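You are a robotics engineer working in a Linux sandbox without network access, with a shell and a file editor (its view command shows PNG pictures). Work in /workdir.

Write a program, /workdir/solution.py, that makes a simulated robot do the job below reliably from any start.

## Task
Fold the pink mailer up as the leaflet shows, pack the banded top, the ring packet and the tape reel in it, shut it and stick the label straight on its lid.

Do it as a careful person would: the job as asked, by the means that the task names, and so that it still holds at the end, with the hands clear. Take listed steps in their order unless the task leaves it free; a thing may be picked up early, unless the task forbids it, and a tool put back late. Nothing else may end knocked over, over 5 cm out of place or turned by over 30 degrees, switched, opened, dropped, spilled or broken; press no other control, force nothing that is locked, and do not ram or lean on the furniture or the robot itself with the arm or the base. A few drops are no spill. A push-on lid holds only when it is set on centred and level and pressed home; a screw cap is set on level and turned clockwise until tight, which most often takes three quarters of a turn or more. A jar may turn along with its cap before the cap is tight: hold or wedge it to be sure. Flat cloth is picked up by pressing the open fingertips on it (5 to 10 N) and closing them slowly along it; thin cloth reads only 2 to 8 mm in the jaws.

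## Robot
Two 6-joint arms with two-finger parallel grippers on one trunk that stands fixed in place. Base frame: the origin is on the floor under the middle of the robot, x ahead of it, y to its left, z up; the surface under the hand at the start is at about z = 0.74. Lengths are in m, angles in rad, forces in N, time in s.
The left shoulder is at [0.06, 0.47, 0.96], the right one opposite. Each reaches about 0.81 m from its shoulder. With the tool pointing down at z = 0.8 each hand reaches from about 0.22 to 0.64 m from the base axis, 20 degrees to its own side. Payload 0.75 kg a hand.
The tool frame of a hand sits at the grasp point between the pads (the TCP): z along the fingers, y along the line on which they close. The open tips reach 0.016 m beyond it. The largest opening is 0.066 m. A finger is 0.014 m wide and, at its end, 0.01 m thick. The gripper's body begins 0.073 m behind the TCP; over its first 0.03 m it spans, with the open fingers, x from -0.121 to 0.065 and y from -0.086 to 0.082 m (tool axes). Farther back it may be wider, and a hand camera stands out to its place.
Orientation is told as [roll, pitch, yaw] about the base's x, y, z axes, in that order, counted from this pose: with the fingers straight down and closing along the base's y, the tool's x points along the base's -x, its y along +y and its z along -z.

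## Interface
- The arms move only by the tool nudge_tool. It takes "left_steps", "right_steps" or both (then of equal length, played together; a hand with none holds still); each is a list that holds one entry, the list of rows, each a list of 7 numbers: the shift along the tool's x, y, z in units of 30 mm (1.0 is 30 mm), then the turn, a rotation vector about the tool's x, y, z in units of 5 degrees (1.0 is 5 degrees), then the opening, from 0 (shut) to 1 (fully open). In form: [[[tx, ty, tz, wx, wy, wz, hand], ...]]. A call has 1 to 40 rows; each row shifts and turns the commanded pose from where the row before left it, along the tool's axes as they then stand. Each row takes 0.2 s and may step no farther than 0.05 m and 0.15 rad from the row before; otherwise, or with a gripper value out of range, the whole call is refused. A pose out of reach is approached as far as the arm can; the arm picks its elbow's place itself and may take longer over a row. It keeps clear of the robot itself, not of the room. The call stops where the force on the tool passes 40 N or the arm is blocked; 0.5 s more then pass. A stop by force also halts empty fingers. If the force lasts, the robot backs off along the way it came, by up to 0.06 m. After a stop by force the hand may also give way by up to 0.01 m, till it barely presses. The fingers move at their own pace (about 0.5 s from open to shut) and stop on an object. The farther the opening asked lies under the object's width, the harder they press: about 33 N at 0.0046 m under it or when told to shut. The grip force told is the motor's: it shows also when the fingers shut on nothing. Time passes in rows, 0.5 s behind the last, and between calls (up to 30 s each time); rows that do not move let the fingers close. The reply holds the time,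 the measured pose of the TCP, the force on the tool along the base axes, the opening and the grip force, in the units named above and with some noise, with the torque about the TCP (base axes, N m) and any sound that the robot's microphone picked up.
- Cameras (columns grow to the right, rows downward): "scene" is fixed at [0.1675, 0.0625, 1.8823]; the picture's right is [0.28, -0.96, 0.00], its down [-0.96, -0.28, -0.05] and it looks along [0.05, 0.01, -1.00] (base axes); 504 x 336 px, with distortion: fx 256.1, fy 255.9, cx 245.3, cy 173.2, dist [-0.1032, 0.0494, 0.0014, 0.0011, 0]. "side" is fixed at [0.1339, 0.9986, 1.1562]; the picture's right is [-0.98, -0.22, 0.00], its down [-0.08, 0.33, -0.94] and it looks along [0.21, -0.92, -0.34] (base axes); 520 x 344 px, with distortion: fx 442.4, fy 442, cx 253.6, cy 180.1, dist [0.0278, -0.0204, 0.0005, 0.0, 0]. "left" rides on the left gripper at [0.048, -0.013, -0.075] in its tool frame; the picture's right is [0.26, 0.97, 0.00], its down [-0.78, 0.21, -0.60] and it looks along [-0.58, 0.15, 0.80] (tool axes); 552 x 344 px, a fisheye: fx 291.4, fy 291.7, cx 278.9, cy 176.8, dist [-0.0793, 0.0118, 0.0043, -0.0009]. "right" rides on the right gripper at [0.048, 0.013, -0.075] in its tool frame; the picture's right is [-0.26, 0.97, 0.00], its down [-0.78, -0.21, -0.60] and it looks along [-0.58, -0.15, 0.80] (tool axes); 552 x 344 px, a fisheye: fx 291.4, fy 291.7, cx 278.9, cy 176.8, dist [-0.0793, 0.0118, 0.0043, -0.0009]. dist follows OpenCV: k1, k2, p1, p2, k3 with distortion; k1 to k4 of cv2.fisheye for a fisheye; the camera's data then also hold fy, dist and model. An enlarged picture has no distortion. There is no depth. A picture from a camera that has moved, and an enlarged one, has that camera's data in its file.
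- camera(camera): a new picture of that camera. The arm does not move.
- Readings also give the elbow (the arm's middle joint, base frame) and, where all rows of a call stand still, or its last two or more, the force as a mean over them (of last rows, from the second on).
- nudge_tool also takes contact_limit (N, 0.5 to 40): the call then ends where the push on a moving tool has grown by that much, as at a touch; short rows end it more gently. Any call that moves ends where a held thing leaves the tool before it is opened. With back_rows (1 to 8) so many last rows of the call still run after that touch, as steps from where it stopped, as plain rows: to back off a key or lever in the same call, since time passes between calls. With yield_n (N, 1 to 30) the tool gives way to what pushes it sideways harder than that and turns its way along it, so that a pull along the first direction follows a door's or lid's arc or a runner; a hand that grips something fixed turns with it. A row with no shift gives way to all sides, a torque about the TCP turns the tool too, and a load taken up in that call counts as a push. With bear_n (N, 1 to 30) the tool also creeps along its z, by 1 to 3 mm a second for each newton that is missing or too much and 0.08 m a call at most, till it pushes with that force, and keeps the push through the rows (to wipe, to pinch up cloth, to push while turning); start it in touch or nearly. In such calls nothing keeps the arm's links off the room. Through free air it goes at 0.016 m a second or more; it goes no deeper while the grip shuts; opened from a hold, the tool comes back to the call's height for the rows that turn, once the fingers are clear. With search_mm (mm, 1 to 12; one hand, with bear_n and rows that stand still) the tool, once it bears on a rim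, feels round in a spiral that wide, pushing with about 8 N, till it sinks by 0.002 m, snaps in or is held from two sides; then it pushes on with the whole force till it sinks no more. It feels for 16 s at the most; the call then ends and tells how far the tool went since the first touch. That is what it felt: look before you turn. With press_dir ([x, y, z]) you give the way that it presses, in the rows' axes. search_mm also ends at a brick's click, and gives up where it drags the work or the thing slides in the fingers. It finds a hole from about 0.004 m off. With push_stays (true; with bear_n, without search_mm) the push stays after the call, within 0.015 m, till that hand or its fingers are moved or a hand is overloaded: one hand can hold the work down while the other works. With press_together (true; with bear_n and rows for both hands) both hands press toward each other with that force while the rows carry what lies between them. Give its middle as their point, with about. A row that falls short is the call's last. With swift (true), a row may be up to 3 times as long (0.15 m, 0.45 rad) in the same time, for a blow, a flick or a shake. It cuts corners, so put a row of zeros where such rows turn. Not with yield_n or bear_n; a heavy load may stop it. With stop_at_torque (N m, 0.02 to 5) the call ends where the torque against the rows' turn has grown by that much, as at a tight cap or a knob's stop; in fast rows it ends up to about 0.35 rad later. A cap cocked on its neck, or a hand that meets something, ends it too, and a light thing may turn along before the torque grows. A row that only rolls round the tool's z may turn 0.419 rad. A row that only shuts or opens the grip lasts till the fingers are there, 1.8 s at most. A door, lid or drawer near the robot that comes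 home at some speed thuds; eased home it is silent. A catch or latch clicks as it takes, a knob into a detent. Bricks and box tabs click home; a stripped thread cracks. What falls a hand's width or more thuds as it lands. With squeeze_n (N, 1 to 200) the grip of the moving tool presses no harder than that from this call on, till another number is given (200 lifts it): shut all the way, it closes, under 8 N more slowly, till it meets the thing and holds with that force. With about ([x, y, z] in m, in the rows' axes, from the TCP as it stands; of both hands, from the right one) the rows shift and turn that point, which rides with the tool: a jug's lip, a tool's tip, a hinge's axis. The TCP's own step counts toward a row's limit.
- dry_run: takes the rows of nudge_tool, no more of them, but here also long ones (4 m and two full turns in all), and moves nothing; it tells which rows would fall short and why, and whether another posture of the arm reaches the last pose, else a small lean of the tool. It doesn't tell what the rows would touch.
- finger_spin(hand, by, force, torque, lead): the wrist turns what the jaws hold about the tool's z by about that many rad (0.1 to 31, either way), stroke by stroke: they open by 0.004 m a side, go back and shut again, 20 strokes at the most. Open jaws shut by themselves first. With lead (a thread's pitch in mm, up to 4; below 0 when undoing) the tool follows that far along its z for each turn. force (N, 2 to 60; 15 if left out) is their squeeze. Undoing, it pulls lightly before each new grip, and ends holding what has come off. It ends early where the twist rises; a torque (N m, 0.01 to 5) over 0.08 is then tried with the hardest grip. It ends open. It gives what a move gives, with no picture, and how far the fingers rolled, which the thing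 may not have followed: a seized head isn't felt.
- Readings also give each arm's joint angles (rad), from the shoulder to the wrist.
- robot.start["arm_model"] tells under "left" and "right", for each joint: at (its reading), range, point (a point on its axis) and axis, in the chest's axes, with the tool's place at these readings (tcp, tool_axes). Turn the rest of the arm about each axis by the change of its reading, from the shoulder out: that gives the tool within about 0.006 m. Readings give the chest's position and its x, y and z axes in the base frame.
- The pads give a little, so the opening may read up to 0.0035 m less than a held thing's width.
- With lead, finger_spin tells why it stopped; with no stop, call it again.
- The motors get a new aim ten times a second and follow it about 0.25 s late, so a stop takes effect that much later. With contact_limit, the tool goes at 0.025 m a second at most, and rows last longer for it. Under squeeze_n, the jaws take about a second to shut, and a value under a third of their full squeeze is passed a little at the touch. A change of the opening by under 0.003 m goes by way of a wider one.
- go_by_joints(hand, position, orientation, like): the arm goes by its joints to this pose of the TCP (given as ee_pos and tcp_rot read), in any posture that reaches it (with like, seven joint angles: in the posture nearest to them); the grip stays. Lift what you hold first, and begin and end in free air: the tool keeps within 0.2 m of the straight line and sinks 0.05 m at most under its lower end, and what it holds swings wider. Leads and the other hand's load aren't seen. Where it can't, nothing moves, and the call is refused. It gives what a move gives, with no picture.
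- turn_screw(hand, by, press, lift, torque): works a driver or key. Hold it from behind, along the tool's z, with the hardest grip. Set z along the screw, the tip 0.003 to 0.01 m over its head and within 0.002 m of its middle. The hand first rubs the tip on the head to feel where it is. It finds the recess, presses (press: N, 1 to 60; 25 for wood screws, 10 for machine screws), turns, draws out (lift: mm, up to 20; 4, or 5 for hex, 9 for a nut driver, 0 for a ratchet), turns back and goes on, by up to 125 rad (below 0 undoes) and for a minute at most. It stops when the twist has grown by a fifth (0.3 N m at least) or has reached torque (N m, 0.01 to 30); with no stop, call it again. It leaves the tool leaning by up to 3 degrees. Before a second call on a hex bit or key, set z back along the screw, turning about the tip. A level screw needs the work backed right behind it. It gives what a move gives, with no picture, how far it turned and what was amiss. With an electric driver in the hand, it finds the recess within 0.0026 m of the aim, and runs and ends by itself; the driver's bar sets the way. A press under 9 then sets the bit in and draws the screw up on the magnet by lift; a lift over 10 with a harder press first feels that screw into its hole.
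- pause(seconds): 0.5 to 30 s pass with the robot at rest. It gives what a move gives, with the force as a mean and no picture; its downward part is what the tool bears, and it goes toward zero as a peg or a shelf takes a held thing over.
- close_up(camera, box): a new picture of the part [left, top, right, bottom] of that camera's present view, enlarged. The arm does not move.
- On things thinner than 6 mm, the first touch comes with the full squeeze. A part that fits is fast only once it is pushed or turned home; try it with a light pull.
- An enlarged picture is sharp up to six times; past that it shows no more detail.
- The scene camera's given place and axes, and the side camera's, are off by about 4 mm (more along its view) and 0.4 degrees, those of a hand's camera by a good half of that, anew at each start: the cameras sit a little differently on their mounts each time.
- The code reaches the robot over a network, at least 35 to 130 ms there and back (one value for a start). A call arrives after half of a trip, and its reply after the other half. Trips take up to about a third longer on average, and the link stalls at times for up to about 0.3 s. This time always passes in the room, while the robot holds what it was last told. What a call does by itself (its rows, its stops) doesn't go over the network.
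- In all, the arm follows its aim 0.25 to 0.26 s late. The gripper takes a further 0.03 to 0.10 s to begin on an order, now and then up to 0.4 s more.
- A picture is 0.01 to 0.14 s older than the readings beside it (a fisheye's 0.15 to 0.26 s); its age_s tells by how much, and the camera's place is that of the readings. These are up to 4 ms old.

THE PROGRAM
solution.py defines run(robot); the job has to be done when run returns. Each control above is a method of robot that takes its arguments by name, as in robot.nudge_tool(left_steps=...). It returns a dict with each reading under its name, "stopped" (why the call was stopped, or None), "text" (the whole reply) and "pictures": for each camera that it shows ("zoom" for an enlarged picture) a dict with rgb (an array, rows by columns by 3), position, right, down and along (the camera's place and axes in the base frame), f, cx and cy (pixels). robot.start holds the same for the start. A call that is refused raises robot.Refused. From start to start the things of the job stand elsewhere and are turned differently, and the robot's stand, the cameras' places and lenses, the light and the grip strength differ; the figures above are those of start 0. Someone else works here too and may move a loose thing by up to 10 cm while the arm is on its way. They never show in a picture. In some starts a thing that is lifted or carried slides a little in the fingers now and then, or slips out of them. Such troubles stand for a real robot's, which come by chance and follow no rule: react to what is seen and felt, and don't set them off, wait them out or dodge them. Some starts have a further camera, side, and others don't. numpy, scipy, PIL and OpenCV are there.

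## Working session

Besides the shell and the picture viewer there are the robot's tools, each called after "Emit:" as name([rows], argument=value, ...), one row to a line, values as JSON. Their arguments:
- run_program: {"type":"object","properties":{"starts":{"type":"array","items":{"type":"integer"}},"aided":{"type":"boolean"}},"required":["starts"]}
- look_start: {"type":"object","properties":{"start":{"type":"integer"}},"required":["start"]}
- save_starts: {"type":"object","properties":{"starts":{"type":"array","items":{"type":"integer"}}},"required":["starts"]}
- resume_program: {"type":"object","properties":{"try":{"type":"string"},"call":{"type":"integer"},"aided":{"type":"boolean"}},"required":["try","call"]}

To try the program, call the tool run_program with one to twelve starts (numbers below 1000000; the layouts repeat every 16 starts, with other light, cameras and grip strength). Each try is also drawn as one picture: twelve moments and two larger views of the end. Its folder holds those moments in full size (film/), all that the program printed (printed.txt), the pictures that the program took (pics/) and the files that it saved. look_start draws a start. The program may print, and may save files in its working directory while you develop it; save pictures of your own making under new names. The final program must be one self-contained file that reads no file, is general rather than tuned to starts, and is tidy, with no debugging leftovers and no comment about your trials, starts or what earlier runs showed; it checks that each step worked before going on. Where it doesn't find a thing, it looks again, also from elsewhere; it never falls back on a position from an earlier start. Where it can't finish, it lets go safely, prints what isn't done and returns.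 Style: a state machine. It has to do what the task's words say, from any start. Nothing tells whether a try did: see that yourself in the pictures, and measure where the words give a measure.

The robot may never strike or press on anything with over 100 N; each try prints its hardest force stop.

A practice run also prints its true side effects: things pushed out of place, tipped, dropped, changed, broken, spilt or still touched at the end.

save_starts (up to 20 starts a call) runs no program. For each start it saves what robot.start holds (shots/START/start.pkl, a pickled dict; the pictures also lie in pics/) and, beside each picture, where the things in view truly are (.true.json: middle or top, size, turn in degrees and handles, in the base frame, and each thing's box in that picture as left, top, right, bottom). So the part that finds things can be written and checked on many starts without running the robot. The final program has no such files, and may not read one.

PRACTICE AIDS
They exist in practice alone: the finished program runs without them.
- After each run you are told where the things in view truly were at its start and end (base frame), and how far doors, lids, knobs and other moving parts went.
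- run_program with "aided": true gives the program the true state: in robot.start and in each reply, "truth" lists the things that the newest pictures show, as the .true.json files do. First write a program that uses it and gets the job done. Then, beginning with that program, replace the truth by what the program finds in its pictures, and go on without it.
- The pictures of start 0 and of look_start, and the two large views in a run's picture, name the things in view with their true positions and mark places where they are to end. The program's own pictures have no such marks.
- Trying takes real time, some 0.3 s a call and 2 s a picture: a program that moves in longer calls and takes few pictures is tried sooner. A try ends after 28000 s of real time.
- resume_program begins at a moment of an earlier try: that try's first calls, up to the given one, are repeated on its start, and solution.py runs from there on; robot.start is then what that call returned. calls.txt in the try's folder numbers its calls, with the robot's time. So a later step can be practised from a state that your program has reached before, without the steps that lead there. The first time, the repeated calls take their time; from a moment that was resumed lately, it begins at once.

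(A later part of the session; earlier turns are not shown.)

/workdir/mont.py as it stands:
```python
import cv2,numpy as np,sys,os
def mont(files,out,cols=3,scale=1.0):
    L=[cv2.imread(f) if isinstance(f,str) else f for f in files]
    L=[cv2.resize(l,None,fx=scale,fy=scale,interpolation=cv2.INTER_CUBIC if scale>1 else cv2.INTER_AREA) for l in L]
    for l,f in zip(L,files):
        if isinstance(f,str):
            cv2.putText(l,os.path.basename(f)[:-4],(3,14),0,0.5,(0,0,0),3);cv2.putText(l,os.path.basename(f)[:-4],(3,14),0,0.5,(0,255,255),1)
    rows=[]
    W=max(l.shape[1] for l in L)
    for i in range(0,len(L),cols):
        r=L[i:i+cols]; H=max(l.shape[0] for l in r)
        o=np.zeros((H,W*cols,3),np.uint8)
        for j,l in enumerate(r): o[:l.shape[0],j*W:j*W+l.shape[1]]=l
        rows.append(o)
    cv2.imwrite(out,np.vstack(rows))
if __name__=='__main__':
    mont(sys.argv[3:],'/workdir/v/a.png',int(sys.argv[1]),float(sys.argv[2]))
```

Emit:
run_program(starts=[5])

```text
start 5: the program ran to its end; ended at 11 s after 18 calls; force stops 0; side effects: none; picture: runs/004_start5/film.png
truly, at the start (base frame, m): pink mailer middle [0.334, 0.048, 0.741], turned -101.0 degrees; banded top middle [0.447, 0.372, 0.757], turned -83.0 degrees; pink mailer inside top [0.338, 0.047, 0.743], turned -101.0 degrees; ring packet middle [0.372, 0.389, 0.757], turned -95.0 degrees; tape reel middle [0.304, 0.341, 0.757], turned -87.0 degrees; label middle [0.325, -0.325, 0.815], turned -90.0 degrees; small green board middle [0.378, 0.369, 0.744], turned -87.0 degrees; pink mailer left inner wall middle [0.373, 0.243, 0.741], turned to 0.0 degrees (shut 90.0, open 0.0); pink mailer left wall top middle [0.365, 0.205, 0.741], turned to 0.0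 degrees (shut 90.0, open 0.0); pink mailer right outer wall middle [0.31, -0.07, 0.741], turned to -0.0 degrees (shut 90.0, open 0.0); pink mailer right front ear middle [0.232, -0.035, 0.741], turned to -0.0 degrees (shut 90.0, open 0.0); pink mailer right wall top middle [0.302, -0.109, 0.741], turned to 0.0 degrees (shut 90.0, open 0.0); pink mailer front wall middle [0.25, 0.065, 0.741], turned to -0.0 degrees (shut 90.0, open 0.0); pink mailer left outer wall middle [0.357, 0.166, 0.741], turned to -0.0 degrees (shut 90.0, open 0.0); pink mailer right back ear middle [0.396, -0.068, 0.741], turned to 0.0 degrees (shut 90.0, open 0.0); pink mailer right inner wall middle [0.295, -0.147, 0.741], turned to 0.0 degrees (shut 90.0, open 0.0)
truly, at the end (base frame, m): pink mailer middle [0.334, 0.048, 0.741], turned -101.0 degrees; banded top middle [0.447, 0.372, 0.757], turned -83.0 degrees; pink mailer inside top [0.338, 0.047, 0.743], turned -101.0 degrees; ring packet middle [0.372, 0.389, 0.757], turned -95.0 degrees; tape reel middle [0.304, 0.341, 0.757], turned -87.0 degrees; label middle [0.325, -0.325, 0.815], turned -90.0 degrees; pink mailer left inner wall middle [0.373, 0.243, 0.741], turned to 0.0 degrees (shut 90.0, open 0.0); pink mailer left wall top middle [0.365, 0.205, 0.741], turned to 0.0 degrees (shut 90.0, open 0.0); pink mailer left outer wall middle [0.357, 0.166, 0.741], turned to -0.0 degrees (shut 90.0, open 0.0); small green board middle [0.378, 0.369, 0.744], turned -87.0 degrees; pink mailer left back ear middle [0.436, 0.131, 0.741], turned to 0.0 degrees (shut 90.0, open 0.0); pink mailer left front ear middle [0.271, 0.164, 0.741], turned to -0.0 degrees (shut 90.0, open 0.0); pink mailer left lid wing middle [0.518, 0.112, 0.741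], turned to 0.0 degrees (shut 90.0, open 0.0); pink mailer back wall middle [0.418, 0.031, 0.741], turned to -0.0 degrees (shut 90.0, open 0.0); pink mailer front wall middle [0.25, 0.065, 0.741], turned to -0.0 degrees (shut 90.0, open 0.0); pink mailer lid middle [0.5, 0.015, 0.741], turned to -0.0 degrees (shut 90.0, open 0.0)
truly, parts that move: pink mailer left inner wall turns from 90 (shut) to 0 (open) degrees: 0 at the start, 0 to 0 on the way, 0 at the end; pink mailer left wall top turns from 90 (shut) to 0 (open) degrees: 0 at the start, 0 to 0 on the way, 0 at the end; pink mailer right outer wall turns from 90 (shut) to 0 (open) degrees: -0 at the start, -0 to -0 on the way, -0 at the end; pink mailer right front ear turns from 90 (shut) to 0 (open) degrees: -0 at the start, -0 to -0 on the way, -0 at the end; pink mailer right wall top turns from 90 (shut) to 0 (open) degrees: 0 at the start, 0 to 0 on the way, 0 at the end; pink mailer front wall turns from 90 (shut) to 0 (open) degrees: -0 at the start, -0 to -0 on the way, -0 at the end; pink mailer left outer wall turns from 90 (shut) to 0 (open) degrees: -0 at the start, -0 to -0 on the way, -0 at the end; pink mailer right back ear turns from 90 (shut) to 0 (open) degrees: 0 at the start, 0 to 0 on the way, 0 at the end
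{'position': array([ 0.0585, -0.8277,  1.2161]), 'right': array([ 0.9594, -0.282 ,  0.    ]), 'down': array([-0.116 , -0.3947, -0.9115]), 'along': array([ 0.257 ,  0.8745, -0.4114]), 'f': 477.2, 'cx': 253.6, 'cy': 180.1, 'fy': 476.8, 'dist': array([ 0.0278, -0.0204,  0.0005,  0.    ,  0.    ]), 'model': 'radial', 'age_s': 0.093}
time_s: 3.2
left_ee_pos: [0.3988, 0.2505, 0.849]
left_tcp_rot: [0.005, 0.003, -0.005]
left_force: [1.4, -0.5, 3.3]
left_moment: [0.07, 0.11, 0.02]
left_width: 0.0659
left_grip_force: 0.1
left_joint angles: [0.576, 0.351, 0.0, 1.831, -0.003, 0.965, 0.572]
left_elbow: [0.1927, 0.3848, 1.2208]
right_ee_pos: [0.3004, -0.4499, 1.0458]
right_tcp_rot: [-0.004, 0.02, 0.004]
right_force: [5.4, 0.5, 2.4]
right_moment: [-0.11, 0.2, 0.0]
right_width: 0.066
right_grip_force: 0.1
right_joint angles: [0.086, -0.375, 0.0, 1.997, -0.002, 1.539, 0.08]
right_elbow: [0.0051, -0.4723, 1.2597]
chest position: [0.0002, -0.0001, 0.9599]
chest axes: [[1.0, 0.0, 0.0], [0.0, 1.0, 0.0], [0.0, 0.0, 1.0]]
4.1 [0.3988, 0.2506, 0.8486] [0.005, 0.003, -0.005] [1.6, -0.4, 3.1] []
4.8 [0.3984, 0.2506, 0.8483] [0.005, 0.003, -0.005] [0.4, -0.3, 3.0] []
5.6 [0.3983, 0.2507, 0.8482] [0.005, 0.003, -0.005] [-0.4, 0.2, 2.7] []
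6.4 [0.396, 0.2521, 0.846] [0.009, 0.009, 0.0] [2.0, -1.3, 1.2]
7.2 [0.3927, 0.2531, 0.8431] [0.012, 0.015, -0.002] [5.0, -3.3, 0.3]
7.9 [0.3892, 0.254, 0.8408] [0.014, 0.02, -0.002] [5.3, -3.3, -0.8]
time_s: 11.1
left_ee_pos: [0.3947, 0.2518, 0.8449]
left_tcp_rot: [-0.012, 0.009, -1.574]
left_force: [-4.1, 2.0, 1.0]
left_mean force: [-4.81, 2.75, 1.16]
left_moment: [0.04, 0.09, 0.02]
left_width: 0.0
left_grip_force: 19.5
left_joint angles: [0.578, 0.354, 0.0, 1.845, -0.002, 0.96, -0.995]
left_elbow: [0.1942, 0.3828, 1.2198]
right_ee_pos: [0.2999, -0.4499, 1.0454]
right_tcp_rot: [-0.004, 0.02, 0.002]
right_force: [3.6, 0.5, 1.9]
right_mean force: [3.78, 0.7, 1.47]
right_moment: [-0.06, 0.13, -0.01]
right_width: 0.066
right_grip_force: 0.1
right_joint angles: [0.084, -0.377, 0.0, 2.0, -0.002, 1.538, 0.08]
right_elbow: [0.0042, -0.4737, 1.2626]
left joints allow a turn about the tool's z of: [1.92, -4.014]
chest position: [0.0002, -0.0001, 0.9599]
chest axes: [[1.0, 0.0, 0.0], [0.0, 1.0, 0.0], [0.0, 0.0, 1.0]]
left hand would fall short: row 1 (row 1: the arm would meet the robot's body; short by 0.084 m and 0.0 rad; no clear posture reaches the last pose from here) ['stopped', 'text', 'left hand would fall short', 'pictures']
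```

```bash
cd /workdir; P=$(ls -d runs/* | tail -1)/pics; ls $P | grep png | tr '\n' ' '; python3 mont.py 2 1.8 $(ls $P/*zoom.png | head -10)
```

```text
000_left.png 000_right.png 000_scene.png 000_side.png 003_zoom.png 004_zoom.png 013_zoom.png 014_zoom.png 017_zoom.png 018_zoom.png 019_left.png 
```

View /workdir/v/a.png

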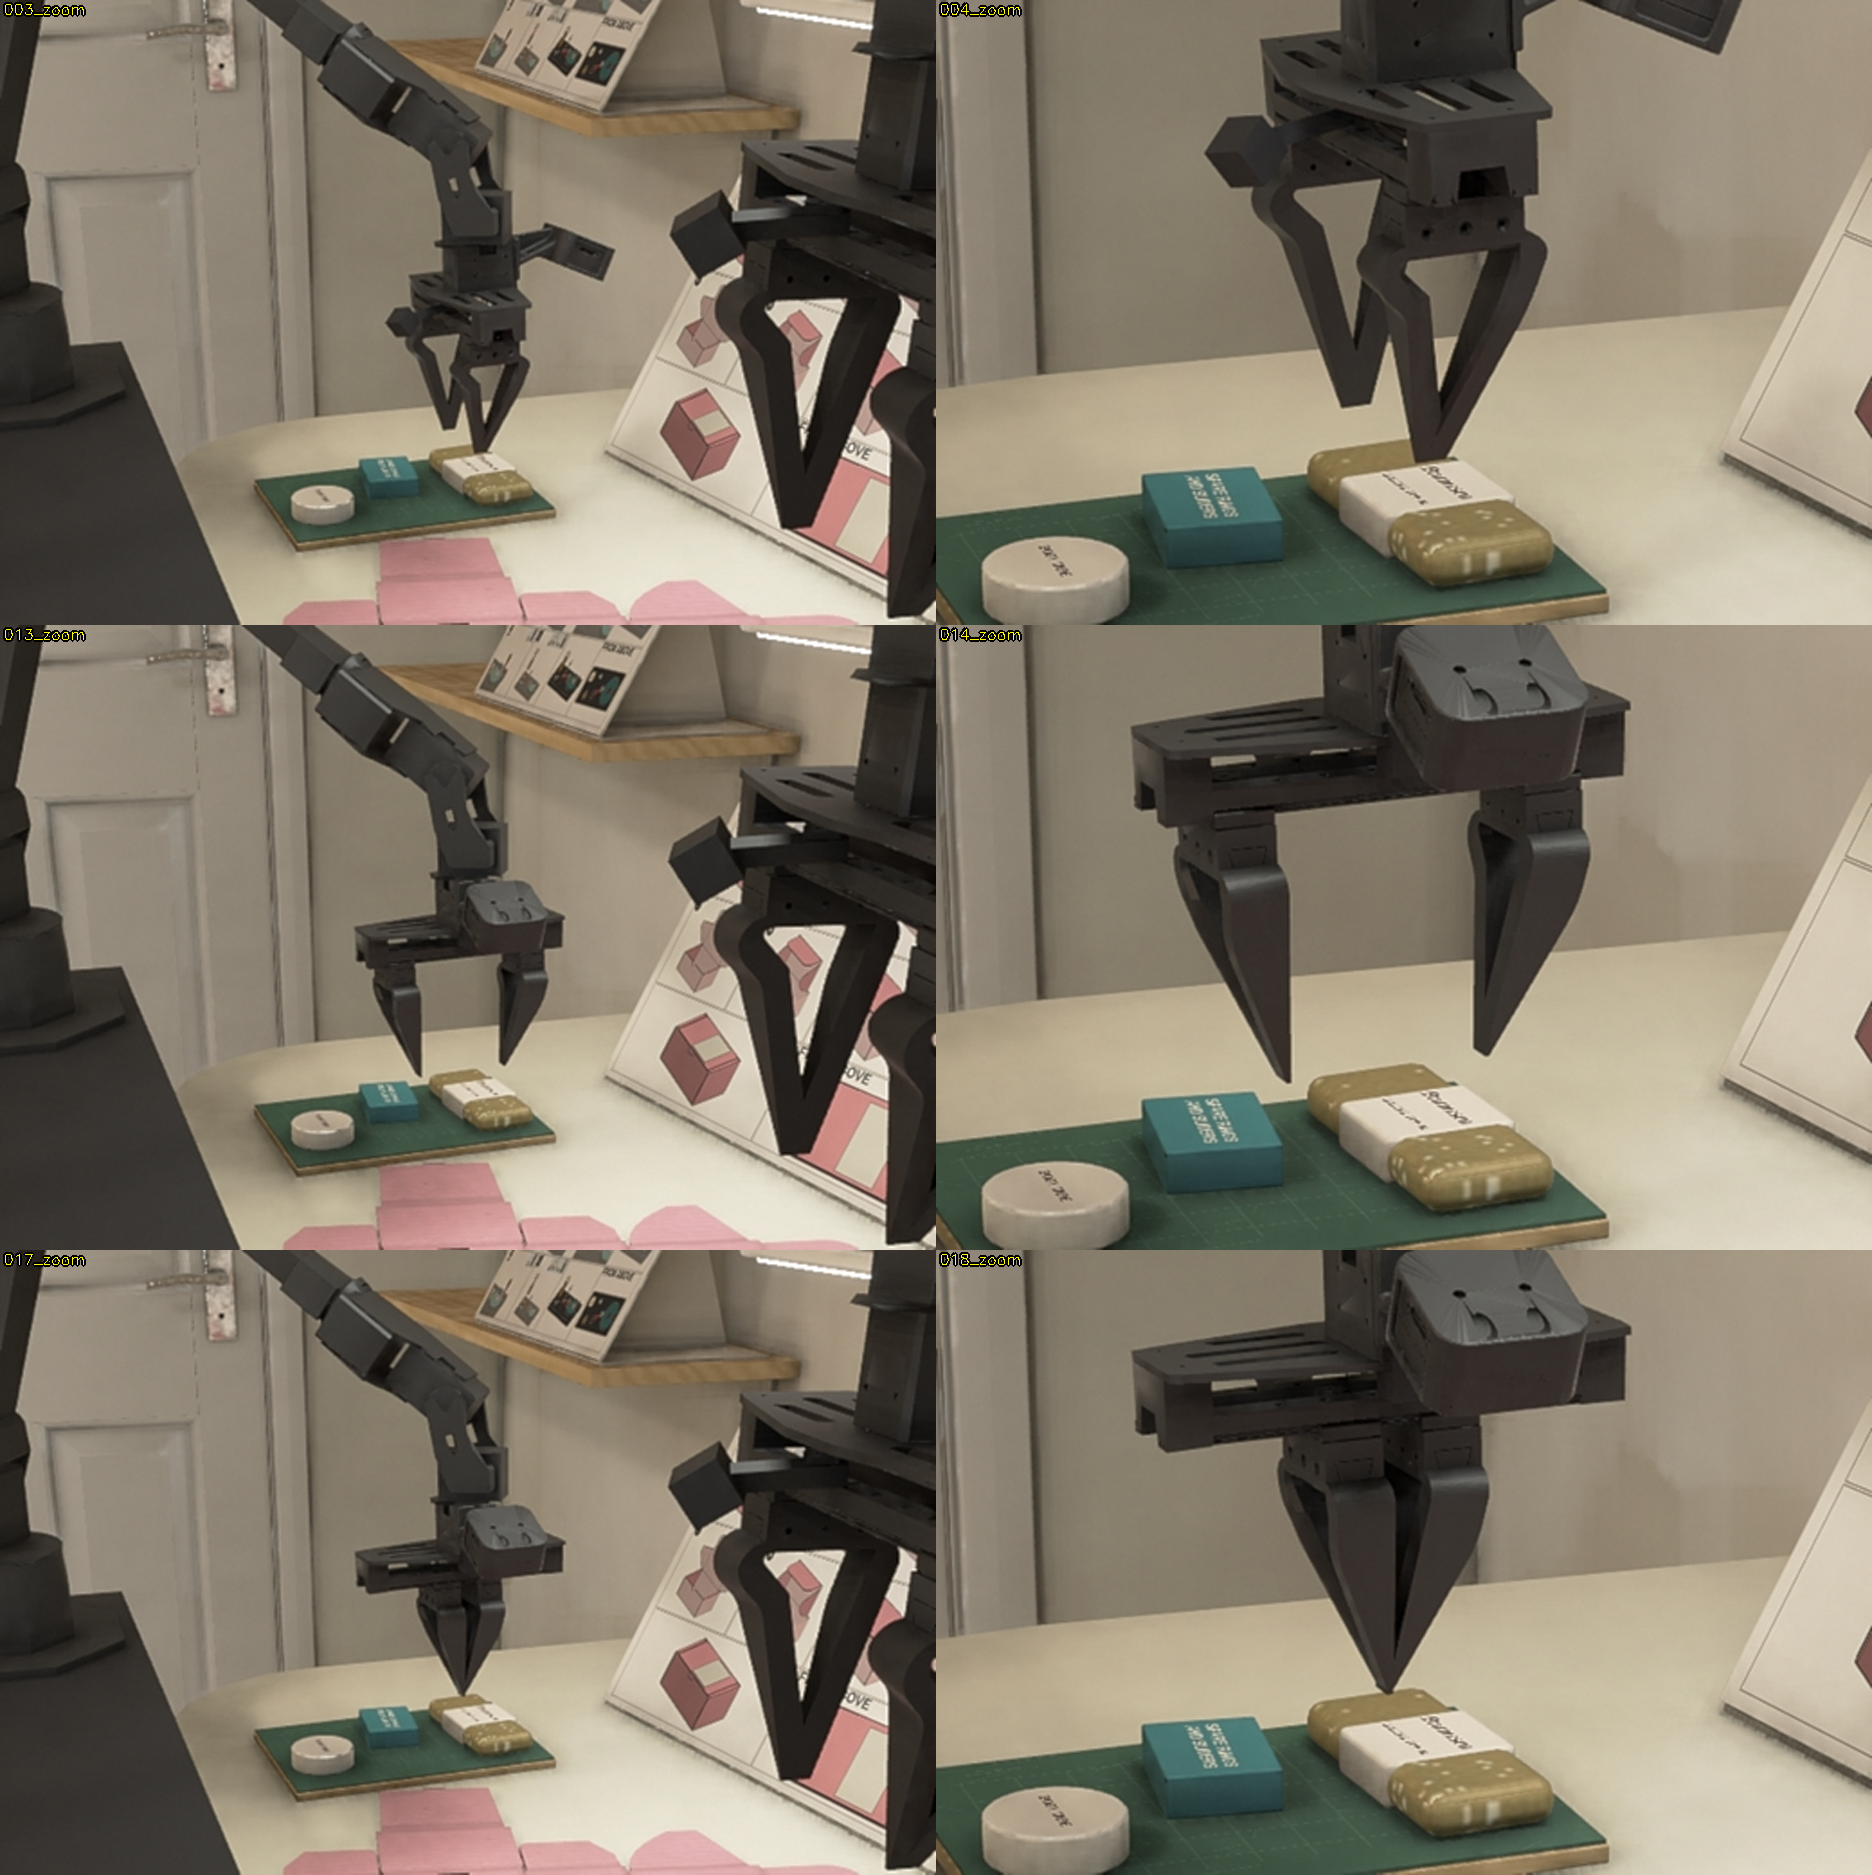

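```bash
cd /workdir; cat > kin.py <<'EOF'
import numpy as np, pickle
from scipy.spatial.transform import Rotation as Rot
np.set_printoptions(precision=4,suppress=True,linewidth=200)
R0=np.diag([-1.,1,-1])
def rpy2R(r): return Rot.from_euler('xyz',r).as_matrix()@R0
def R2rpy(R): return Rot.from_matrix(R@R0).as_euler('xyz')
def rv(v): return Rot.from_rotvec(v).as_matrix()
def lg(R): return Rot.from_matrix(R).as_rotvec()
J6=[0,1,3,4,5,6]
class Arm:
    def __init__(s,start,h):
        m=start['arm_model'][h]; c=np.array(start['chest position'])
        s.at=np.array(m['at'])[J6]; s.rng=np.array(m['range'])[J6]
        s.pt=np.array(m['point'])[J6]+c; s.ax=np.array(m['axis'])[J6]; s.ax/=np.linalg.norm(s.ax,axis=1)[:,None]
        s.tcp=np.array(m['tcp'])+c
        u,_,vt=np.linalg.svd(np.array(m['tool_axes']).T); s.R=u@vt
    def fk(s,q,jac=False):
        R=np.eye(3);t=np.zeros(3);P=[];A=[]
        for i in range(6):
            p=R@s.pt[i]+t;a=R@s.ax[i];P.append(p);A.append(a)
            Q=rv(a*(q[i]-s.at[i]));R=Q@R;t=Q@(t-p)+p
        p=R@s.tcp+t
        if jac:
            P=np.array(P);A=np.array(A)
            return p,R@s.R,np.vstack([np.cross(A,p-P).T,A.T]),P
        return p,R@s.R
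    def ik(s,p,R,q):
        q=np.array(q,float)
        for _ in range(60):
            a,B,J,_=s.fk(q,True); e=np.r_[p-a,lg(R@B.T)*0.2]; J[3:]*=0.2
            if np.abs(e).max()<1e-6: break
            d=J.T@np.linalg.solve(J@J.T+1e-5*np.eye(6),e); q=np.clip(q+d/max(1,np.abs(d).max()/0.3),s.rng[:,0],s.rng[:,1])
        return q,np.abs(e).max()
EOF
cat > solution.py <<'EOF'
import numpy as np, pickle
from scipy.spatial.transform import Rotation as Rot
R0=np.diag([-1.,1,-1])
def rpy2R(r): return Rot.from_euler('xyz',r).as_matrix()@R0
def rv(v): return Rot.from_rotvec(v).as_matrix()
def lg(R): return Rot.from_matrix(R).as_rotvec()
def run(robot):
    log=[]
    cmd={'left':[np.array([0.36,0.15,0.85]),rpy2R([-0.4,0,0])],'right':[np.array([0.33,-0.12,0.85]),rpy2R([0.4,0,0])]}
    r=robot.go_by_joints(hand='right',position=list(cmd['right'][0]),orientation=[0.4,0,0])
    r=robot.go_by_joints(hand='left',position=list(cmd['left'][0]),orientation=[-0.4,0,0])
    home={h:[cmd[h][0].copy(),cmd[h][1].copy()] for h in cmd}
    rng=np.random.default_rng(0)
    def go(T,n,still=0):
        st={}
        for h,(p,R) in T.items():
            p0,Ra=cmd[h]; w=lg(Ra.T@R)/n; rows=[]
            for i in range(n):
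                rows.append(list(Ra.T@(p-p0)/n/0.03)+list(np.degrees(w)/5)+[0]); Ra=Ra@rv(w)
            rows+=[[0]*7]*still
            st[h+'_steps']=[rows]; cmd[h]=[p,R]
        r=robot.nudge_tool(**st); r.pop('pictures')
        log.append((dict(cmd),r))
    for k in range(30):
        go({h:(home[h][0]+rng.uniform(-1,1,3)*[0.05,0.04,0.04],rv(rng.uniform(-1,1,3)*0.25)@home[h][1]) for h in cmd},6)
    go(home,6)
    for ax in range(3):
        for s in [1]*8+[-1]*8:
            go({h:(cmd[h][0]+np.eye(3)[ax]*s*0.002,cmd[h][1]) for h in cmd},1)
    for k in range(8): go(dict(cmd),10)
    pickle.dump(log,open('log.pkl','wb'))
EOF
```

```text
(no output)
```

Emit:
run_program(starts=[5])

```text
start 5: the program ran to its end; ended at 115 s after 89 calls; force stops 0; side effects: none; picture: runs/005_start5/film.png
truly, at the start (base frame, m): pink mailer middle [0.334, 0.048, 0.741], turned -101.0 degrees; banded top middle [0.447, 0.372, 0.757], turned -83.0 degrees; pink mailer inside top [0.338, 0.047, 0.743], turned -101.0 degrees; ring packet middle [0.372, 0.389, 0.757], turned -95.0 degrees; tape reel middle [0.304, 0.341, 0.757], turned -87.0 degrees; label middle [0.325, -0.325, 0.815], turned -90.0 degrees; small green board middle [0.378, 0.369, 0.744], turned -87.0 degrees; pink mailer left inner wall middle [0.373, 0.243, 0.741], turned to 0.0 degrees (shut 90.0, open 0.0); pink mailer left wall top middle [0.365, 0.205, 0.741], turned to 0.0 degrees (shut 90.0, open 0.0); pink mailer right outer wall middle [0.31, -0.07, 0.741], turned to -0.0 degrees (shut 90.0, open 0.0); pink mailer right front ear middle [0.232, -0.035, 0.741], turned to -0.0 degrees (shut 90.0, open 0.0); pink mailer right wall top middle [0.302, -0.109, 0.741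], turned to 0.0 degrees (shut 90.0, open 0.0); pink mailer front wall middle [0.25, 0.065, 0.741], turned to -0.0 degrees (shut 90.0, open 0.0); pink mailer left outer wall middle [0.357, 0.166, 0.741], turned to -0.0 degrees (shut 90.0, open 0.0); pink mailer right back ear middle [0.396, -0.068, 0.741], turned to 0.0 degrees (shut 90.0, open 0.0); pink mailer right inner wall middle [0.295, -0.147, 0.741], turned to 0.0 degrees (shut 90.0, open 0.0)
truly, at the end (base frame, m): pink mailer middle [0.334, 0.048, 0.741], turned -101.0 degrees; banded top middle [0.447, 0.372, 0.757], turned -83.0 degrees; pink mailer inside top [0.338, 0.047, 0.743], turned -101.0 degrees; ring packet middle [0.372, 0.389, 0.757], turned -95.0 degrees; tape reel middle [0.304, 0.341, 0.757], turned -87.0 degrees; label middle [0.325, -0.325, 0.815], turned -90.0 degrees; pink mailer right wall top middle [0.302, -0.109, 0.741], turned to 0.0 degrees (shut 90.0, open 0.0); pink mailer left outer wall middle [0.357, 0.166, 0.741], turned to -0.0 degrees (shut 90.0, open 0.0); pink mailer right inner wall middle [0.295, -0.147, 0.741], turned to 0.0 degrees (shut 90.0, open 0.0); pink mailer right outer wall middle [0.31, -0.07, 0.741], turned to -0.0 degrees (shut 90.0, open 0.0); pink mailer left wall top middle [0.365, 0.205, 0.741], turned to 0.0 degrees (shut 90.0, open 0.0); pink mailer left back ear middle [0.436, 0.131, 0.741], turned to 0.0 degrees (shut 90.0, open 0.0); pink mailer right back ear middle [0.396, -0.068, 0.741], turned to 0.0 degrees (shut 90.0, open 0.0); pink mailer left front ear middle [0.271, 0.164, 0.741], turned to -0.0 degrees (shut 90.0, open 0.0); pink mailer left inner wall middle [0.373, 0.243, 0.741], turned to 0.0 degrees (shut 90.0, open 0.0);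 pink mailer right front ear middle [0.232, -0.035, 0.741], turned to -0.0 degrees (shut 90.0, open 0.0)
truly, parts that move: pink mailer left inner wall turns from 90 (shut) to 0 (open) degrees: 0 at the start, 0 to 0 on the way, 0 at the end; pink mailer left wall top turns from 90 (shut) to 0 (open) degrees: 0 at the start, 0 to 0 on the way, 0 at the end; pink mailer right outer wall turns from 90 (shut) to 0 (open) degrees: -0 at the start, -0 to -0 on the way, -0 at the end; pink mailer right front ear turns from 90 (shut) to 0 (open) degrees: -0 at the start, -0 to -0 on the way, -0 at the end; pink mailer right wall top turns from 90 (shut) to 0 (open) degrees: 0 at the start, 0 to 0 on the way, 0 at the end; pink mailer front wall turns from 90 (shut) to 0 (open) degrees: -0 at the start, -0 to -0 on the way, -0 at the end; pink mailer left outer wall turns from 90 (shut) to 0 (open) degrees: -0 at the start, -0 to -0 on the way, -0 at the end; pink mailer right back ear turns from 90 (shut) to 0 (open) degrees: 0 at the start, 0 to 0 on the way, 0 at the end
```

```bash
cd /workdir; cat > an1.py <<'EOF'
from kin import *
import glob
D=sorted(glob.glob('runs/*'))[-1]
log=pickle.load(open(D+'/log.pkl','rb')); st=pickle.load(open('shots/5/start.pkl','rb'))
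np.set_printoptions(precision=1,suppress=True,linewidth=220,formatter={'float':lambda x:f'{x:6.1f}'})
for h in ['left','right']:
    A=Arm(st,h); E=[];T=[]
    for k,(c,r) in enumerate(log):
        q=np.array(r[h+'_joint angles'])[J6]; p,R,J,_=A.fk(q,True)
        qc,e=A.ik(*c[h],q); tau=J.T@np.r_[r[h+'_force'],r[h+'_moment']]
        E.append(q-qc);T.append(tau)
        if h=='right': print(k,(np.array(r[h+'_ee_pos'])-c[h][0])*1000,'fkerr',(p-r[h+'_ee_pos'])*1000,(q-qc)*1000,tau*10)
    E=np.array(E);T=np.array(T)
    for i in range(6):
        f=np.polyfit(E[:,i],T[:,i],1); print(h,i,'k %.1f off %.3f'%(f[0],f[1]),'res %.3f'%np.std(T[:,i]-np.polyval(f,E[:,i])))
EOF
python3 an1.py
```

```text
left 0 k 6.6 off -0.029 res 0.427
left 1 k 44.9 off -0.385 res 0.668
left 2 k 204.8 off -0.843 res 0.786
left 3 k -7.0 off -0.045 res 0.148
left 4 k -37.9 off 0.029 res 0.922
left 5 k -2.1 off 0.009 res 0.049
0 [  -2.0   -0.3   -2.4] fkerr [  -0.1    0.3    0.3] [   3.9    4.5   -3.6  -16.9    6.1   11.6] [  -2.6  -13.3  -11.5    1.5   -0.6   -0.3]
1 [  -1.4   -2.2   -6.0] fkerr [  -0.6    0.1    0.1] [  -1.3    9.9    8.5    7.2   -8.5   -1.1] [   1.7    5.6   24.5   -1.2   11.7    0.5]
2 [  -5.1   -1.5  -14.9] fkerr [   0.5    0.5   -0.1] [   4.5   36.4   -2.7    5.3   -0.7   -8.2] [  -0.9   12.5  -17.1    1.7   -9.6   -0.5]
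3 [  -4.1   -1.0  -12.8] fkerr [  -0.1    0.1   -0.5] [   4.2   32.5   -3.3   -6.1    3.3    4.6] [  -3.2    9.6  -19.2    1.8   -8.1   -0.7]
4 [  -2.6   -2.3   -9.2] fkerr [   0.2   -0.2   -0.6] [  -2.8   23.7   -0.2    3.0    7.5   -6.1] [  -3.3   11.4  -12.9    1.2   -4.9    0.4]
5 [  -4.4   -4.8   -5.7] fkerr [  -0.1    0.2    0.0] [   1.3   -0.5   23.4    3.8  -10.7    2.4] [   0.1    1.0   20.3   -1.4   11.8    0.4]
6 [  -5.5   -4.3  -18.9] fkerr [   0.5   -0.6   -0.3] [   0.6   33.5   12.6   -4.2   -5.1    2.1] [  -3.6   14.9   -8.0   -1.9  -10.8   -1.2]
7 [  -5.7   -3.2   -7.9] fkerr [   0.1   -0.3   -0.4] [   4.0    5.3   20.0   -4.1  -10.9    1.0] [  15.0    0.6   21.3   -3.3   14.1   -0.4]
8 [  -3.5   -3.8  -16.0] fkerr [  -0.1   -0.2   -0.2] [  -2.3   34.1   -0.4    2.4    5.8   -0.8] [  -5.4    4.4  -24.4    3.3  -14.8    0.7]
9 [  -4.7   -5.0  -18.2] fkerr [   0.9   -0.3    0.1] [  -2.6   30.8   15.2    1.2   -5.6   -7.3] [  -1.1   21.9    9.6   -1.2   -3.6    0.4]
10 [  -0.7   -1.5   -1.5] fkerr [   0.8    0.2    0.2] [  -0.6    3.1   -2.0   -7.7    4.4    4.8] [  -0.9  -11.2   -7.2    0.5    0.6   -0.2]
11 [  -5.1   -3.9  -16.0] fkerr [   0.5    0.1    0.5] [   1.4   27.6   10.1   -3.0   -6.2   -3.1] [  -0.8   14.1   -6.1   -0.8  -10.3   -0.7]
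12 [  -2.3   -2.9  -11.6] fkerr [   0.5    0.1   -0.1] [  -1.3   32.1   -6.5  -13.6    5.1   10.5] [  -4.1    8.9  -16.3    0.6   -8.0   -0.6]
13 [  -3.2   -6.3   -5.3] fkerr [   0.7   -0.1   -0.0] [  -5.2   -2.9   22.8    4.1   -4.5   -5.1] [   3.3    3.4   20.6    0.1   10.7    0.5]
14 [  -3.6   -3.7   -6.4] fkerr [  -0.4    0.1   -0.4] [   2.3    5.0   11.8  -13.2   -1.7   10.7] [   9.9   -2.8   18.7   -3.7   12.6   -0.4]
15 [  -2.2   -2.9  -13.2] fkerr [  -0.1    0.2    0.1] [  -1.4   30.1   -4.8    0.2   11.3    1.8] [  -5.1    7.9  -21.9    0.7  -12.3   -0.0]
16 [  -4.5   -3.7   -5.6] fkerr [  -0.2    0.4    0.4] [   2.6    2.0   15.2   -2.0   -1.1    0.6] [   6.6    6.9   26.9   -0.0   14.4    0.1]
17 [  -2.1   -2.2  -11.0] fkerr [   0.2   -0.0   -0.3] [   0.6   29.9   -5.1  -21.8    1.1   20.8] [  -2.8    7.5  -19.2    0.9   -4.4   -0.1]
18 [  -5.9   -4.9  -13.2] fkerr [   0.4    0.1    0.1] [   1.9   22.3   17.7    7.8   -7.3   -8.7] [   3.4   19.4   13.1   -0.2    0.7    0.7]
19 [  -5.5   -6.4   -3.0] fkerr [  -0.8   -0.0   -0.9] [   2.1   -5.6   21.1  -15.1    1.0   11.7] [   6.8   -1.1   17.4   -3.2    7.9   -0.6]
20 [  -4.3   -6.5   -6.2] fkerr [   0.1   -0.3   -0.4] [  -7.0    2.9   21.2   22.2    3.6  -31.6] [   2.0   -3.6   16.8   -2.7    8.8   -0.7]
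21 [  -6.9   -4.3  -15.4] fkerr [   0.1    0.1    0.1] [   3.5   20.5   21.3    3.7   -7.6   -3.8] [  -1.0   17.9   11.5   -1.6   -0.2    0.2]
22 [  -4.2   -4.4   -5.3] fkerr [  -0.1   -0.0   -0.3] [   2.0    1.6   15.7   -9.8   -3.1    5.4] [   8.4    1.3   24.7   -4.7   14.2   -0.3]
23 [  -5.1   -2.3  -15.7] fkerr [   0.9   -0.2    0.3] [   0.0   30.3    5.8    5.7    1.8   -8.2] [ -10.4    8.1  -18.3    1.1  -12.9    0.3]
24 [   0.9   -3.0   -3.3] fkerr [  -0.0   -0.3   -0.2] [  -4.9    4.1    5.4   -2.3   -6.6   -4.5] [   0.6  -14.1   -7.9    1.2    0.3   -0.6]
25 [  -3.8   -5.0  -18.6] fkerr [  -0.4    0.0    0.1] [  -2.8   30.2   16.5   14.4   -8.3   -9.0] [   0.5   24.8   15.7    0.4    1.3    0.6]
26 [  -0.3    0.1   -1.1] fkerr [  -0.0    0.1    0.1] [   3.4    3.2   -3.7  -11.6    2.1    6.1] [   0.1   -8.5   -3.9   -0.7   -1.5   -0.8]
27 [  -5.5   -3.4   -5.5] fkerr [   0.9   -0.2    0.5] [   1.4    3.2   11.6   -0.1    6.2    6.0] [  -0.4    1.0   19.1   -0.1   13.3    0.2]
28 [  -1.5   -5.2   -5.9] fkerr [   0.3    0.1    0.4] [  -6.0    5.9    9.0    2.8    4.1  -11.0] [  -3.1    5.2   24.1   -0.2   12.1    0.5]
29 [  -3.5   -1.3  -10.0] fkerr [   0.4   -0.1   -0.6] [   2.4   26.8   -4.2  -21.7    8.1    9.7] [  -3.5    9.3  -15.3    0.7   -7.1   -0.6]
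30 [  -4.4   -3.2   -5.1] fkerr [  -0.2   -0.2   -0.1] [   1.3    2.9   14.4    2.9   -0.2   -6.4] [   2.3    0.6   19.1   -1.3    9.3    0.2]
31 [  -4.4   -3.8   -5.2] fkerr [  -0.1   -0.0   -0.5] [   1.0    3.3   15.4    1.3   -1.6   -4.0] [   3.1    3.8   22.5   -1.3   10.3    0.7]
32 [  -4.4   -3.6   -5.9] fkerr [  -0.1    0.2   -0.1] [   1.6    4.7   14.4    1.8   -2.0   -3.7] [  10.0    6.5   24.3    0.5   11.4    0.8]
33 [  -4.6   -3.0   -5.1] fkerr [   0.3   -0.4   -0.4] [   1.3    4.1   13.5    1.2   -0.5   -1.4] [   4.4    0.1   17.8   -0.4    8.9    0.6]
34 [  -4.4   -1.8   -5.7] fkerr [   0.2   -0.5   -0.3] [   2.9    7.4    9.6   -0.3    0.1    0.9] [   4.8    7.3   29.3   -1.5   13.4    0.8]
35 [  -5.1   -3.1   -5.7] fkerr [   0.7   -0.3    0.2] [   1.5    3.7   13.7    0.2   -0.4   -1.9] [   5.5    0.7   17.3    0.1    8.8    0.6]
36 [  -4.9   -3.2   -5.1] fkerr [  -0.0   -0.2   -0.0] [   2.0    2.0   14.9    0.7    0.1   -1.7] [   7.4    3.8   23.0   -0.1   11.3    0.7]
37 [  -5.2   -2.9   -5.0] fkerr [  -0.3   -0.1   -0.1] [   3.6    2.3   14.1   -0.7    1.6    0.4] [  10.1    6.4   25.5   -0.2   12.2    0.3]
38 [  -4.3   -2.2   -5.2] fkerr [   0.2    0.2    0.0] [   3.1    5.6    9.4   -0.2    0.1   -0.5] [   4.8    4.0   24.3   -1.1   11.5    0.5]
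39 [  -2.2   -2.2   -5.2] fkerr [   0.1    0.2    0.0] [  -0.4    9.3    3.1   -0.7    3.6   -2.6] [   0.7   -7.5  -11.2    1.9   -4.1    0.1]
40 [  -1.0   -2.9   -6.0] fkerr [  -0.1   -0.1   -0.3] [  -4.0   13.0    0.9   -1.3    7.1   -4.7] [  -2.8   -3.7  -12.4    1.5   -4.7    0.1]
41 [  -1.3   -4.1   -7.9] fkerr [  -0.1   -0.1   -0.3] [  -5.5   16.7    1.7   -1.8    8.6   -6.9] [  -0.1   -0.6  -16.2    1.9   -7.4   -0.2]
42 [  -1.7   -3.1   -8.8] fkerr [   0.1   -0.3   -0.2] [  -4.1   20.4   -1.4   -2.3   10.1   -4.1] [  -3.8    0.2  -16.8    1.3   -8.4   -0.2]
43 [  -2.3   -3.8  -10.7] fkerr [  -0.0   -0.1   -0.2] [  -3.7   24.1   -0.5   -2.8   10.5   -3.4] [  -2.9   -0.6  -23.1    2.4  -11.3    0.1]
44 [  -2.0   -4.2  -11.6] fkerr [   0.3    0.3   -0.3] [  -4.4   27.7   -2.6   -3.2   10.0   -3.7] [  -2.3    7.7  -18.5    2.0  -11.2    0.2]
45 [  -1.6   -4.7  -12.9] fkerr [   0.4    0.1    0.1] [  -6.0   29.3   -1.6   -3.7    8.4   -6.0] [  -3.6    7.6  -19.5    1.0  -11.8   -0.6]
46 [  -1.1   -3.8  -12.3] fkerr [  -0.1   -0.4   -0.4] [  -5.7   30.9   -4.6   -4.1   11.8   -3.4] [  -8.0    5.6  -22.3    0.5  -13.3   -0.2]
47 [  -2.3   -4.7  -12.1] fkerr [  -0.1    0.2    0.3] [  -4.4   25.3    1.4   -1.7    9.0   -5.4] [  -5.6   10.3   -7.0   -0.6   -6.1    0.1]
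48 [  -3.7   -5.8  -11.9] fkerr [   0.3   -0.1    0.0] [  -5.0   21.6    7.5   -1.2    8.1   -6.4] [  -5.2    8.4    0.1   -0.2   -1.8    0.8]
49 [  -4.5   -6.7  -11.7] fkerr [   0.3    0.3    0.3] [  -4.6   18.0   11.6    0.3    7.1   -5.4] [   0.6   15.0   15.5   -1.2    4.9    0.5]
50 [  -3.0   -6.0   -9.6] fkerr [   0.1   -0.2    0.1] [  -6.2   14.3   10.8    0.8    6.2   -7.3] [   1.5    6.9   14.7   -0.8    6.7    0.4]
51 [  -2.7   -6.2   -8.2] fkerr [   0.2   -0.1   -0.1] [  -6.7   10.6   12.0    0.3    5.2   -8.3] [  -2.4   12.5   22.7   -2.8    8.8    0.6]
52 [  -2.4   -4.6   -6.0] fkerr [   0.7   -0.3    0.1] [  -5.3    6.8    9.2   -1.2    4.2   -4.2] [   0.6    4.1   23.0   -2.1   10.7    0.5]
53 [  -2.3   -6.2   -5.7] fkerr [   0.1    0.1    0.1] [  -6.8    3.1   14.5    1.3    3.1   -8.1] [   2.7    1.8   21.9   -1.9   12.1    0.1]
54 [  -1.6   -5.2   -5.3] fkerr [  -0.0   -0.1   -0.5] [  -6.2    5.3   11.8    1.8    2.0   -9.0] [  -2.1    5.1   25.1   -3.2   10.8    0.4]
55 [  -1.6   -3.1   -5.3] fkerr [   0.0   -0.3   -0.5] [  -2.8    9.1    5.5   -1.7    3.1   -3.1] [   3.2   -2.0    6.9    0.3    5.0    0.4]
56 [  -1.6   -1.2   -5.4] fkerr [  -0.0   -0.1   -0.4] [   0.7   12.8   -0.8   -3.2    4.2   -0.2] [   0.8   -9.8  -12.9    1.3   -3.6   -0.5]
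57 [  -3.1   -1.4   -7.5] fkerr [   0.3   -0.2   -0.2] [   2.3   16.6   -0.0   -3.7    5.2   -1.3] [  -2.7   -9.1  -19.3    1.4   -7.3   -0.3]
58 [  -3.6   -1.3   -8.8] fkerr [   0.1    0.0   -0.2] [   3.8   20.3   -1.2   -4.2    6.2   -0.3] [  -5.7   -2.0  -18.3    0.3   -9.1   -0.3]
59 [  -3.3   -1.5   -9.8] fkerr [   0.3   -0.2   -0.5] [   2.4   24.0   -2.4   -4.7    6.1   -1.4] [   0.0    6.0  -12.8    0.6   -7.0   -0.6]
60 [  -3.7   -1.4  -11.1] fkerr [  -0.2   -0.3   -0.8] [   4.0   27.6   -2.5   -6.2    7.1   -1.4] [  -3.4    1.4  -19.5    0.9   -9.9   -0.4]
61 [  -2.8   -1.7  -11.9] fkerr [   0.5   -0.1    0.2] [   0.6   29.3   -5.6   -4.7    8.0   -2.4] [  -3.7    6.8  -14.8   -0.1   -9.6   -0.6]
62 [  -4.1   -2.8  -13.0] fkerr [  -0.0   -0.6   -0.8] [   1.3   30.9   -0.6   -6.1    8.8   -1.4] [  -6.1    5.6  -23.2    0.6  -13.9   -0.5]
63 [  -3.6   -2.6  -13.4] fkerr [  -0.1   -0.3   -0.3] [   1.3   30.1    1.0   -2.6    3.6   -3.9] [  -3.5   10.7  -12.3    0.9  -11.8    0.4]
64 [  -3.9   -2.7  -13.8] fkerr [   0.1   -0.2   -0.2] [   1.3   30.3    2.7   -0.1    1.3   -6.3] [   0.1    9.6  -11.8    1.9  -11.0    0.5]
65 [  -3.9   -3.3  -14.2] fkerr [  -0.0    0.1    0.0] [   1.3   29.5    4.5   -0.7    0.1   -3.6] [  -3.3    9.5   -9.6    0.5  -10.1    0.1]
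66 [  -4.4   -3.7  -14.9] fkerr [  -0.0   -0.0   -0.2] [   1.3   30.6    6.3   -0.3   -0.2   -2.9] [  -0.7   14.7   -2.8    0.9   -7.5    0.7]
67 [  -4.7   -3.8  -15.0] fkerr [   0.1   -0.2    0.2] [   1.3   28.7    8.1   -0.9   -0.5   -4.1] [  -5.6   15.3   -2.5   -1.3   -8.5   -0.1]
68 [  -4.9   -4.0  -16.5] fkerr [   0.0   -0.1    0.1] [   1.3   31.7   10.0    2.3   -3.9   -6.3] [  -0.9   17.8    1.6   -0.2   -6.1    0.3]
69 [  -5.2   -4.1  -16.3] fkerr [   0.1   -0.3    0.2] [   1.3   29.8   11.9    2.6   -4.2   -6.5] [  -2.3   20.3    8.4   -0.9   -3.5    0.8]
70 [  -5.4   -4.1  -16.7] fkerr [   0.1   -0.4   -0.3] [   1.3   32.7    9.9    0.7   -0.6   -4.6] [  -1.1   22.5   11.0   -1.1   -2.3    0.8]
71 [  -5.2   -3.9  -14.3] fkerr [   0.4   -0.1   -0.2] [   1.3   28.8    5.9   -2.4    4.8   -0.5] [   1.9   16.4   10.4   -1.4    0.9   -0.3]
72 [  -4.8   -3.7  -12.2] fkerr [   0.0   -0.3   -0.3] [   1.3   24.7    4.0   -5.7   10.1    2.7] [  -1.3    7.8    0.9   -1.0   -0.2   -0.4]
73 [  -4.0   -3.2   -9.6] fkerr [  -0.1   -0.0   -0.6] [   1.3   20.7    2.1   -5.9   10.5   -0.1] [   1.4    3.7   -6.5    0.4   -2.8   -0.4]
74 [  -3.0   -2.3   -7.4] fkerr [  -0.1    0.2   -0.4] [   1.3   16.6    0.3   -4.3    8.8   -2.9] [  -0.7   -5.4  -12.8    0.9   -4.3   -0.6]
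75 [  -2.7   -2.0   -5.5] fkerr [   0.0    0.0   -0.6] [   1.3   12.5    0.5   -5.7    8.1   -2.6] [   1.8   -9.3  -15.8    2.0   -4.1   -0.3]
76 [  -2.5   -1.8   -3.5] fkerr [  -0.1    0.1   -0.5] [   1.3    8.3   -1.3   -7.1   12.3    0.7] [   1.4   -8.7  -11.4    1.6   -1.7   -0.2]
77 [  -1.6   -1.0   -1.5] fkerr [  -0.2    0.0   -0.6] [   1.3    4.1   -1.0   -5.6    8.6    1.1] [  -0.6  -10.9  -11.6    0.7   -1.6   -0.5]
78 [  -1.7   -0.8   -1.7] fkerr [  -0.2   -0.4   -0.8] [   1.3    4.9   -0.6   -6.1    8.8   -1.4] [  -0.1  -17.5  -13.6    1.6   -1.0   -0.4]
79 [  -1.9   -1.1   -2.2] fkerr [  -0.0   -0.1   -0.3] [   1.3    4.9   -0.6   -6.1    8.8   -1.4] [   3.8  -15.5  -13.9    2.3   -1.0   -0.6]
80 [  -1.9   -1.3   -2.8] fkerr [  -0.1    0.2    0.1] [   1.3    4.9    0.4   -4.1    6.8   -1.4] [   1.2   -8.0    0.1   -0.2    3.7   -0.4]
81 [  -2.0   -1.4   -3.1] fkerr [  -0.1    0.1   -0.4] [   1.3    6.9    0.4   -4.1    6.8   -1.4] [  -2.3  -11.1   -4.5   -0.2    1.1   -0.2]
82 [  -2.0   -1.7   -3.4] fkerr [  -0.1    0.4   -0.1] [   1.3    6.9    0.4   -4.1    6.8   -1.4] [   1.6   -5.4    2.9   -0.2    4.1   -0.2]
83 [  -2.0   -1.8   -3.6] fkerr [  -0.1    0.5    0.1] [   1.3    6.9    0.4   -4.1    6.8   -1.4] [  -0.5   -6.1   -0.0   -0.4    2.2   -0.2]
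84 [  -2.1   -1.9   -3.9] fkerr [  -0.5    0.1   -0.2] [   1.3    6.9    2.4   -4.1    6.8   -1.4] [   0.9   -4.0    1.1   -0.2    2.4   -0.1]
85 [  -2.1   -1.9   -4.2] fkerr [  -0.6    0.0   -0.3] [   1.3    7.9    2.4   -4.1    6.8   -1.4] [  -0.5   -3.3    1.9   -0.6    2.4   -0.4]
86 [  -2.1   -1.9   -4.4] fkerr [  -0.6    0.0   -0.1] [   1.3    7.9    2.4   -4.1    6.8   -1.4] [   2.9   -9.8   -3.2    0.8    1.8   -0.4]
right 0 k 37.3 off 0.008 res 0.405
right 1 k 51.4 off -0.474 res 0.711
right 2 k 176.6 off -0.973 res 0.885
right 3 k -2.5 off -0.011 res 0.149
right 4 k -58.1 off 0.159 res 0.789
right 5 k -2.3 off -0.005 res 0.047
```

```bash
cd /workdir; cat > solution.py <<'EOF'
import numpy as np, pickle
from scipy.spatial.transform import Rotation as Rot
R0=np.diag([-1.,1,-1])
def rpy2R(r): return Rot.from_euler('xyz',r).as_matrix()@R0
def R2rpy(R): return Rot.from_matrix(R@R0).as_euler('xyz')
def rv(v): return Rot.from_rotvec(v).as_matrix()
def lg(R): return Rot.from_matrix(R).as_rotvec()
def run(robot):
    log=[]
    m=[t for t in robot.start['truth'] if t['name']=='pink mailer'][0]; c=np.array(m['centre'])
    park={'right':[0.30,-0.42,1.05],'left':[0.30,0.45,1.05]}
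    for h in park: robot.go_by_joints(hand=h,position=park[h],orientation=[0,0,0])
    rng=np.random.default_rng(0)
    for h,s in (('right',1),('left',-1)):
        p0=np.array([c[0],-s*0.08,0.88]);Ra=rpy2R([s*0.4,0,0])
        robot.go_by_joints(hand=h,position=list(p0),orientation=[s*0.4,0,0])
        for k in range(22):
            p=np.array([c[0]+0.02,c[1]-s*0.06,0.86])+rng.uniform(-1,1,3)*[0.06,0.06,0.04]
            tilt=rng.uniform(0.1,0.7); az=s*rng.uniform(0.3,2.0)
            R=rv(np.array([np.sin(az),-np.cos(az),0])*tilt)@rv([0,0,s*rng.uniform(-0.6,2.0)])@R0
            n=int(max(np.linalg.norm(p-p0)/0.02,np.linalg.norm(lg(Ra.T@R))/0.1))+1
            w=lg(Ra.T@R)/n; rows=[];Rb=Ra
            for i in range(n):
                rows.append(list(Rb.T@(p-p0)/n/0.03)+list(np.degrees(w)/5)+[k%2]); Rb=Rb@rv(w)
            d=robot.dry_run(**{h+'_steps':[rows]})
            if 'short' in d['text'] and 'would fall' in d['text']: print(k,d['text']); continue
            r=robot.nudge_tool(**{h+'_steps':[rows+[[0]*6+[k%2]]*2]}); p0,Ra=p,R
            if r['stopped']: print(r['stopped'])
            pic=robot.camera(camera=h)
            log.append((h,p,R,r,pic))
        robot.go_by_joints(hand=h,position=park[h],orientation=[0,0,0])
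    pickle.dump((robot.start,log),open('log.pkl','wb'))
EOF
```

```text
(no output)
```

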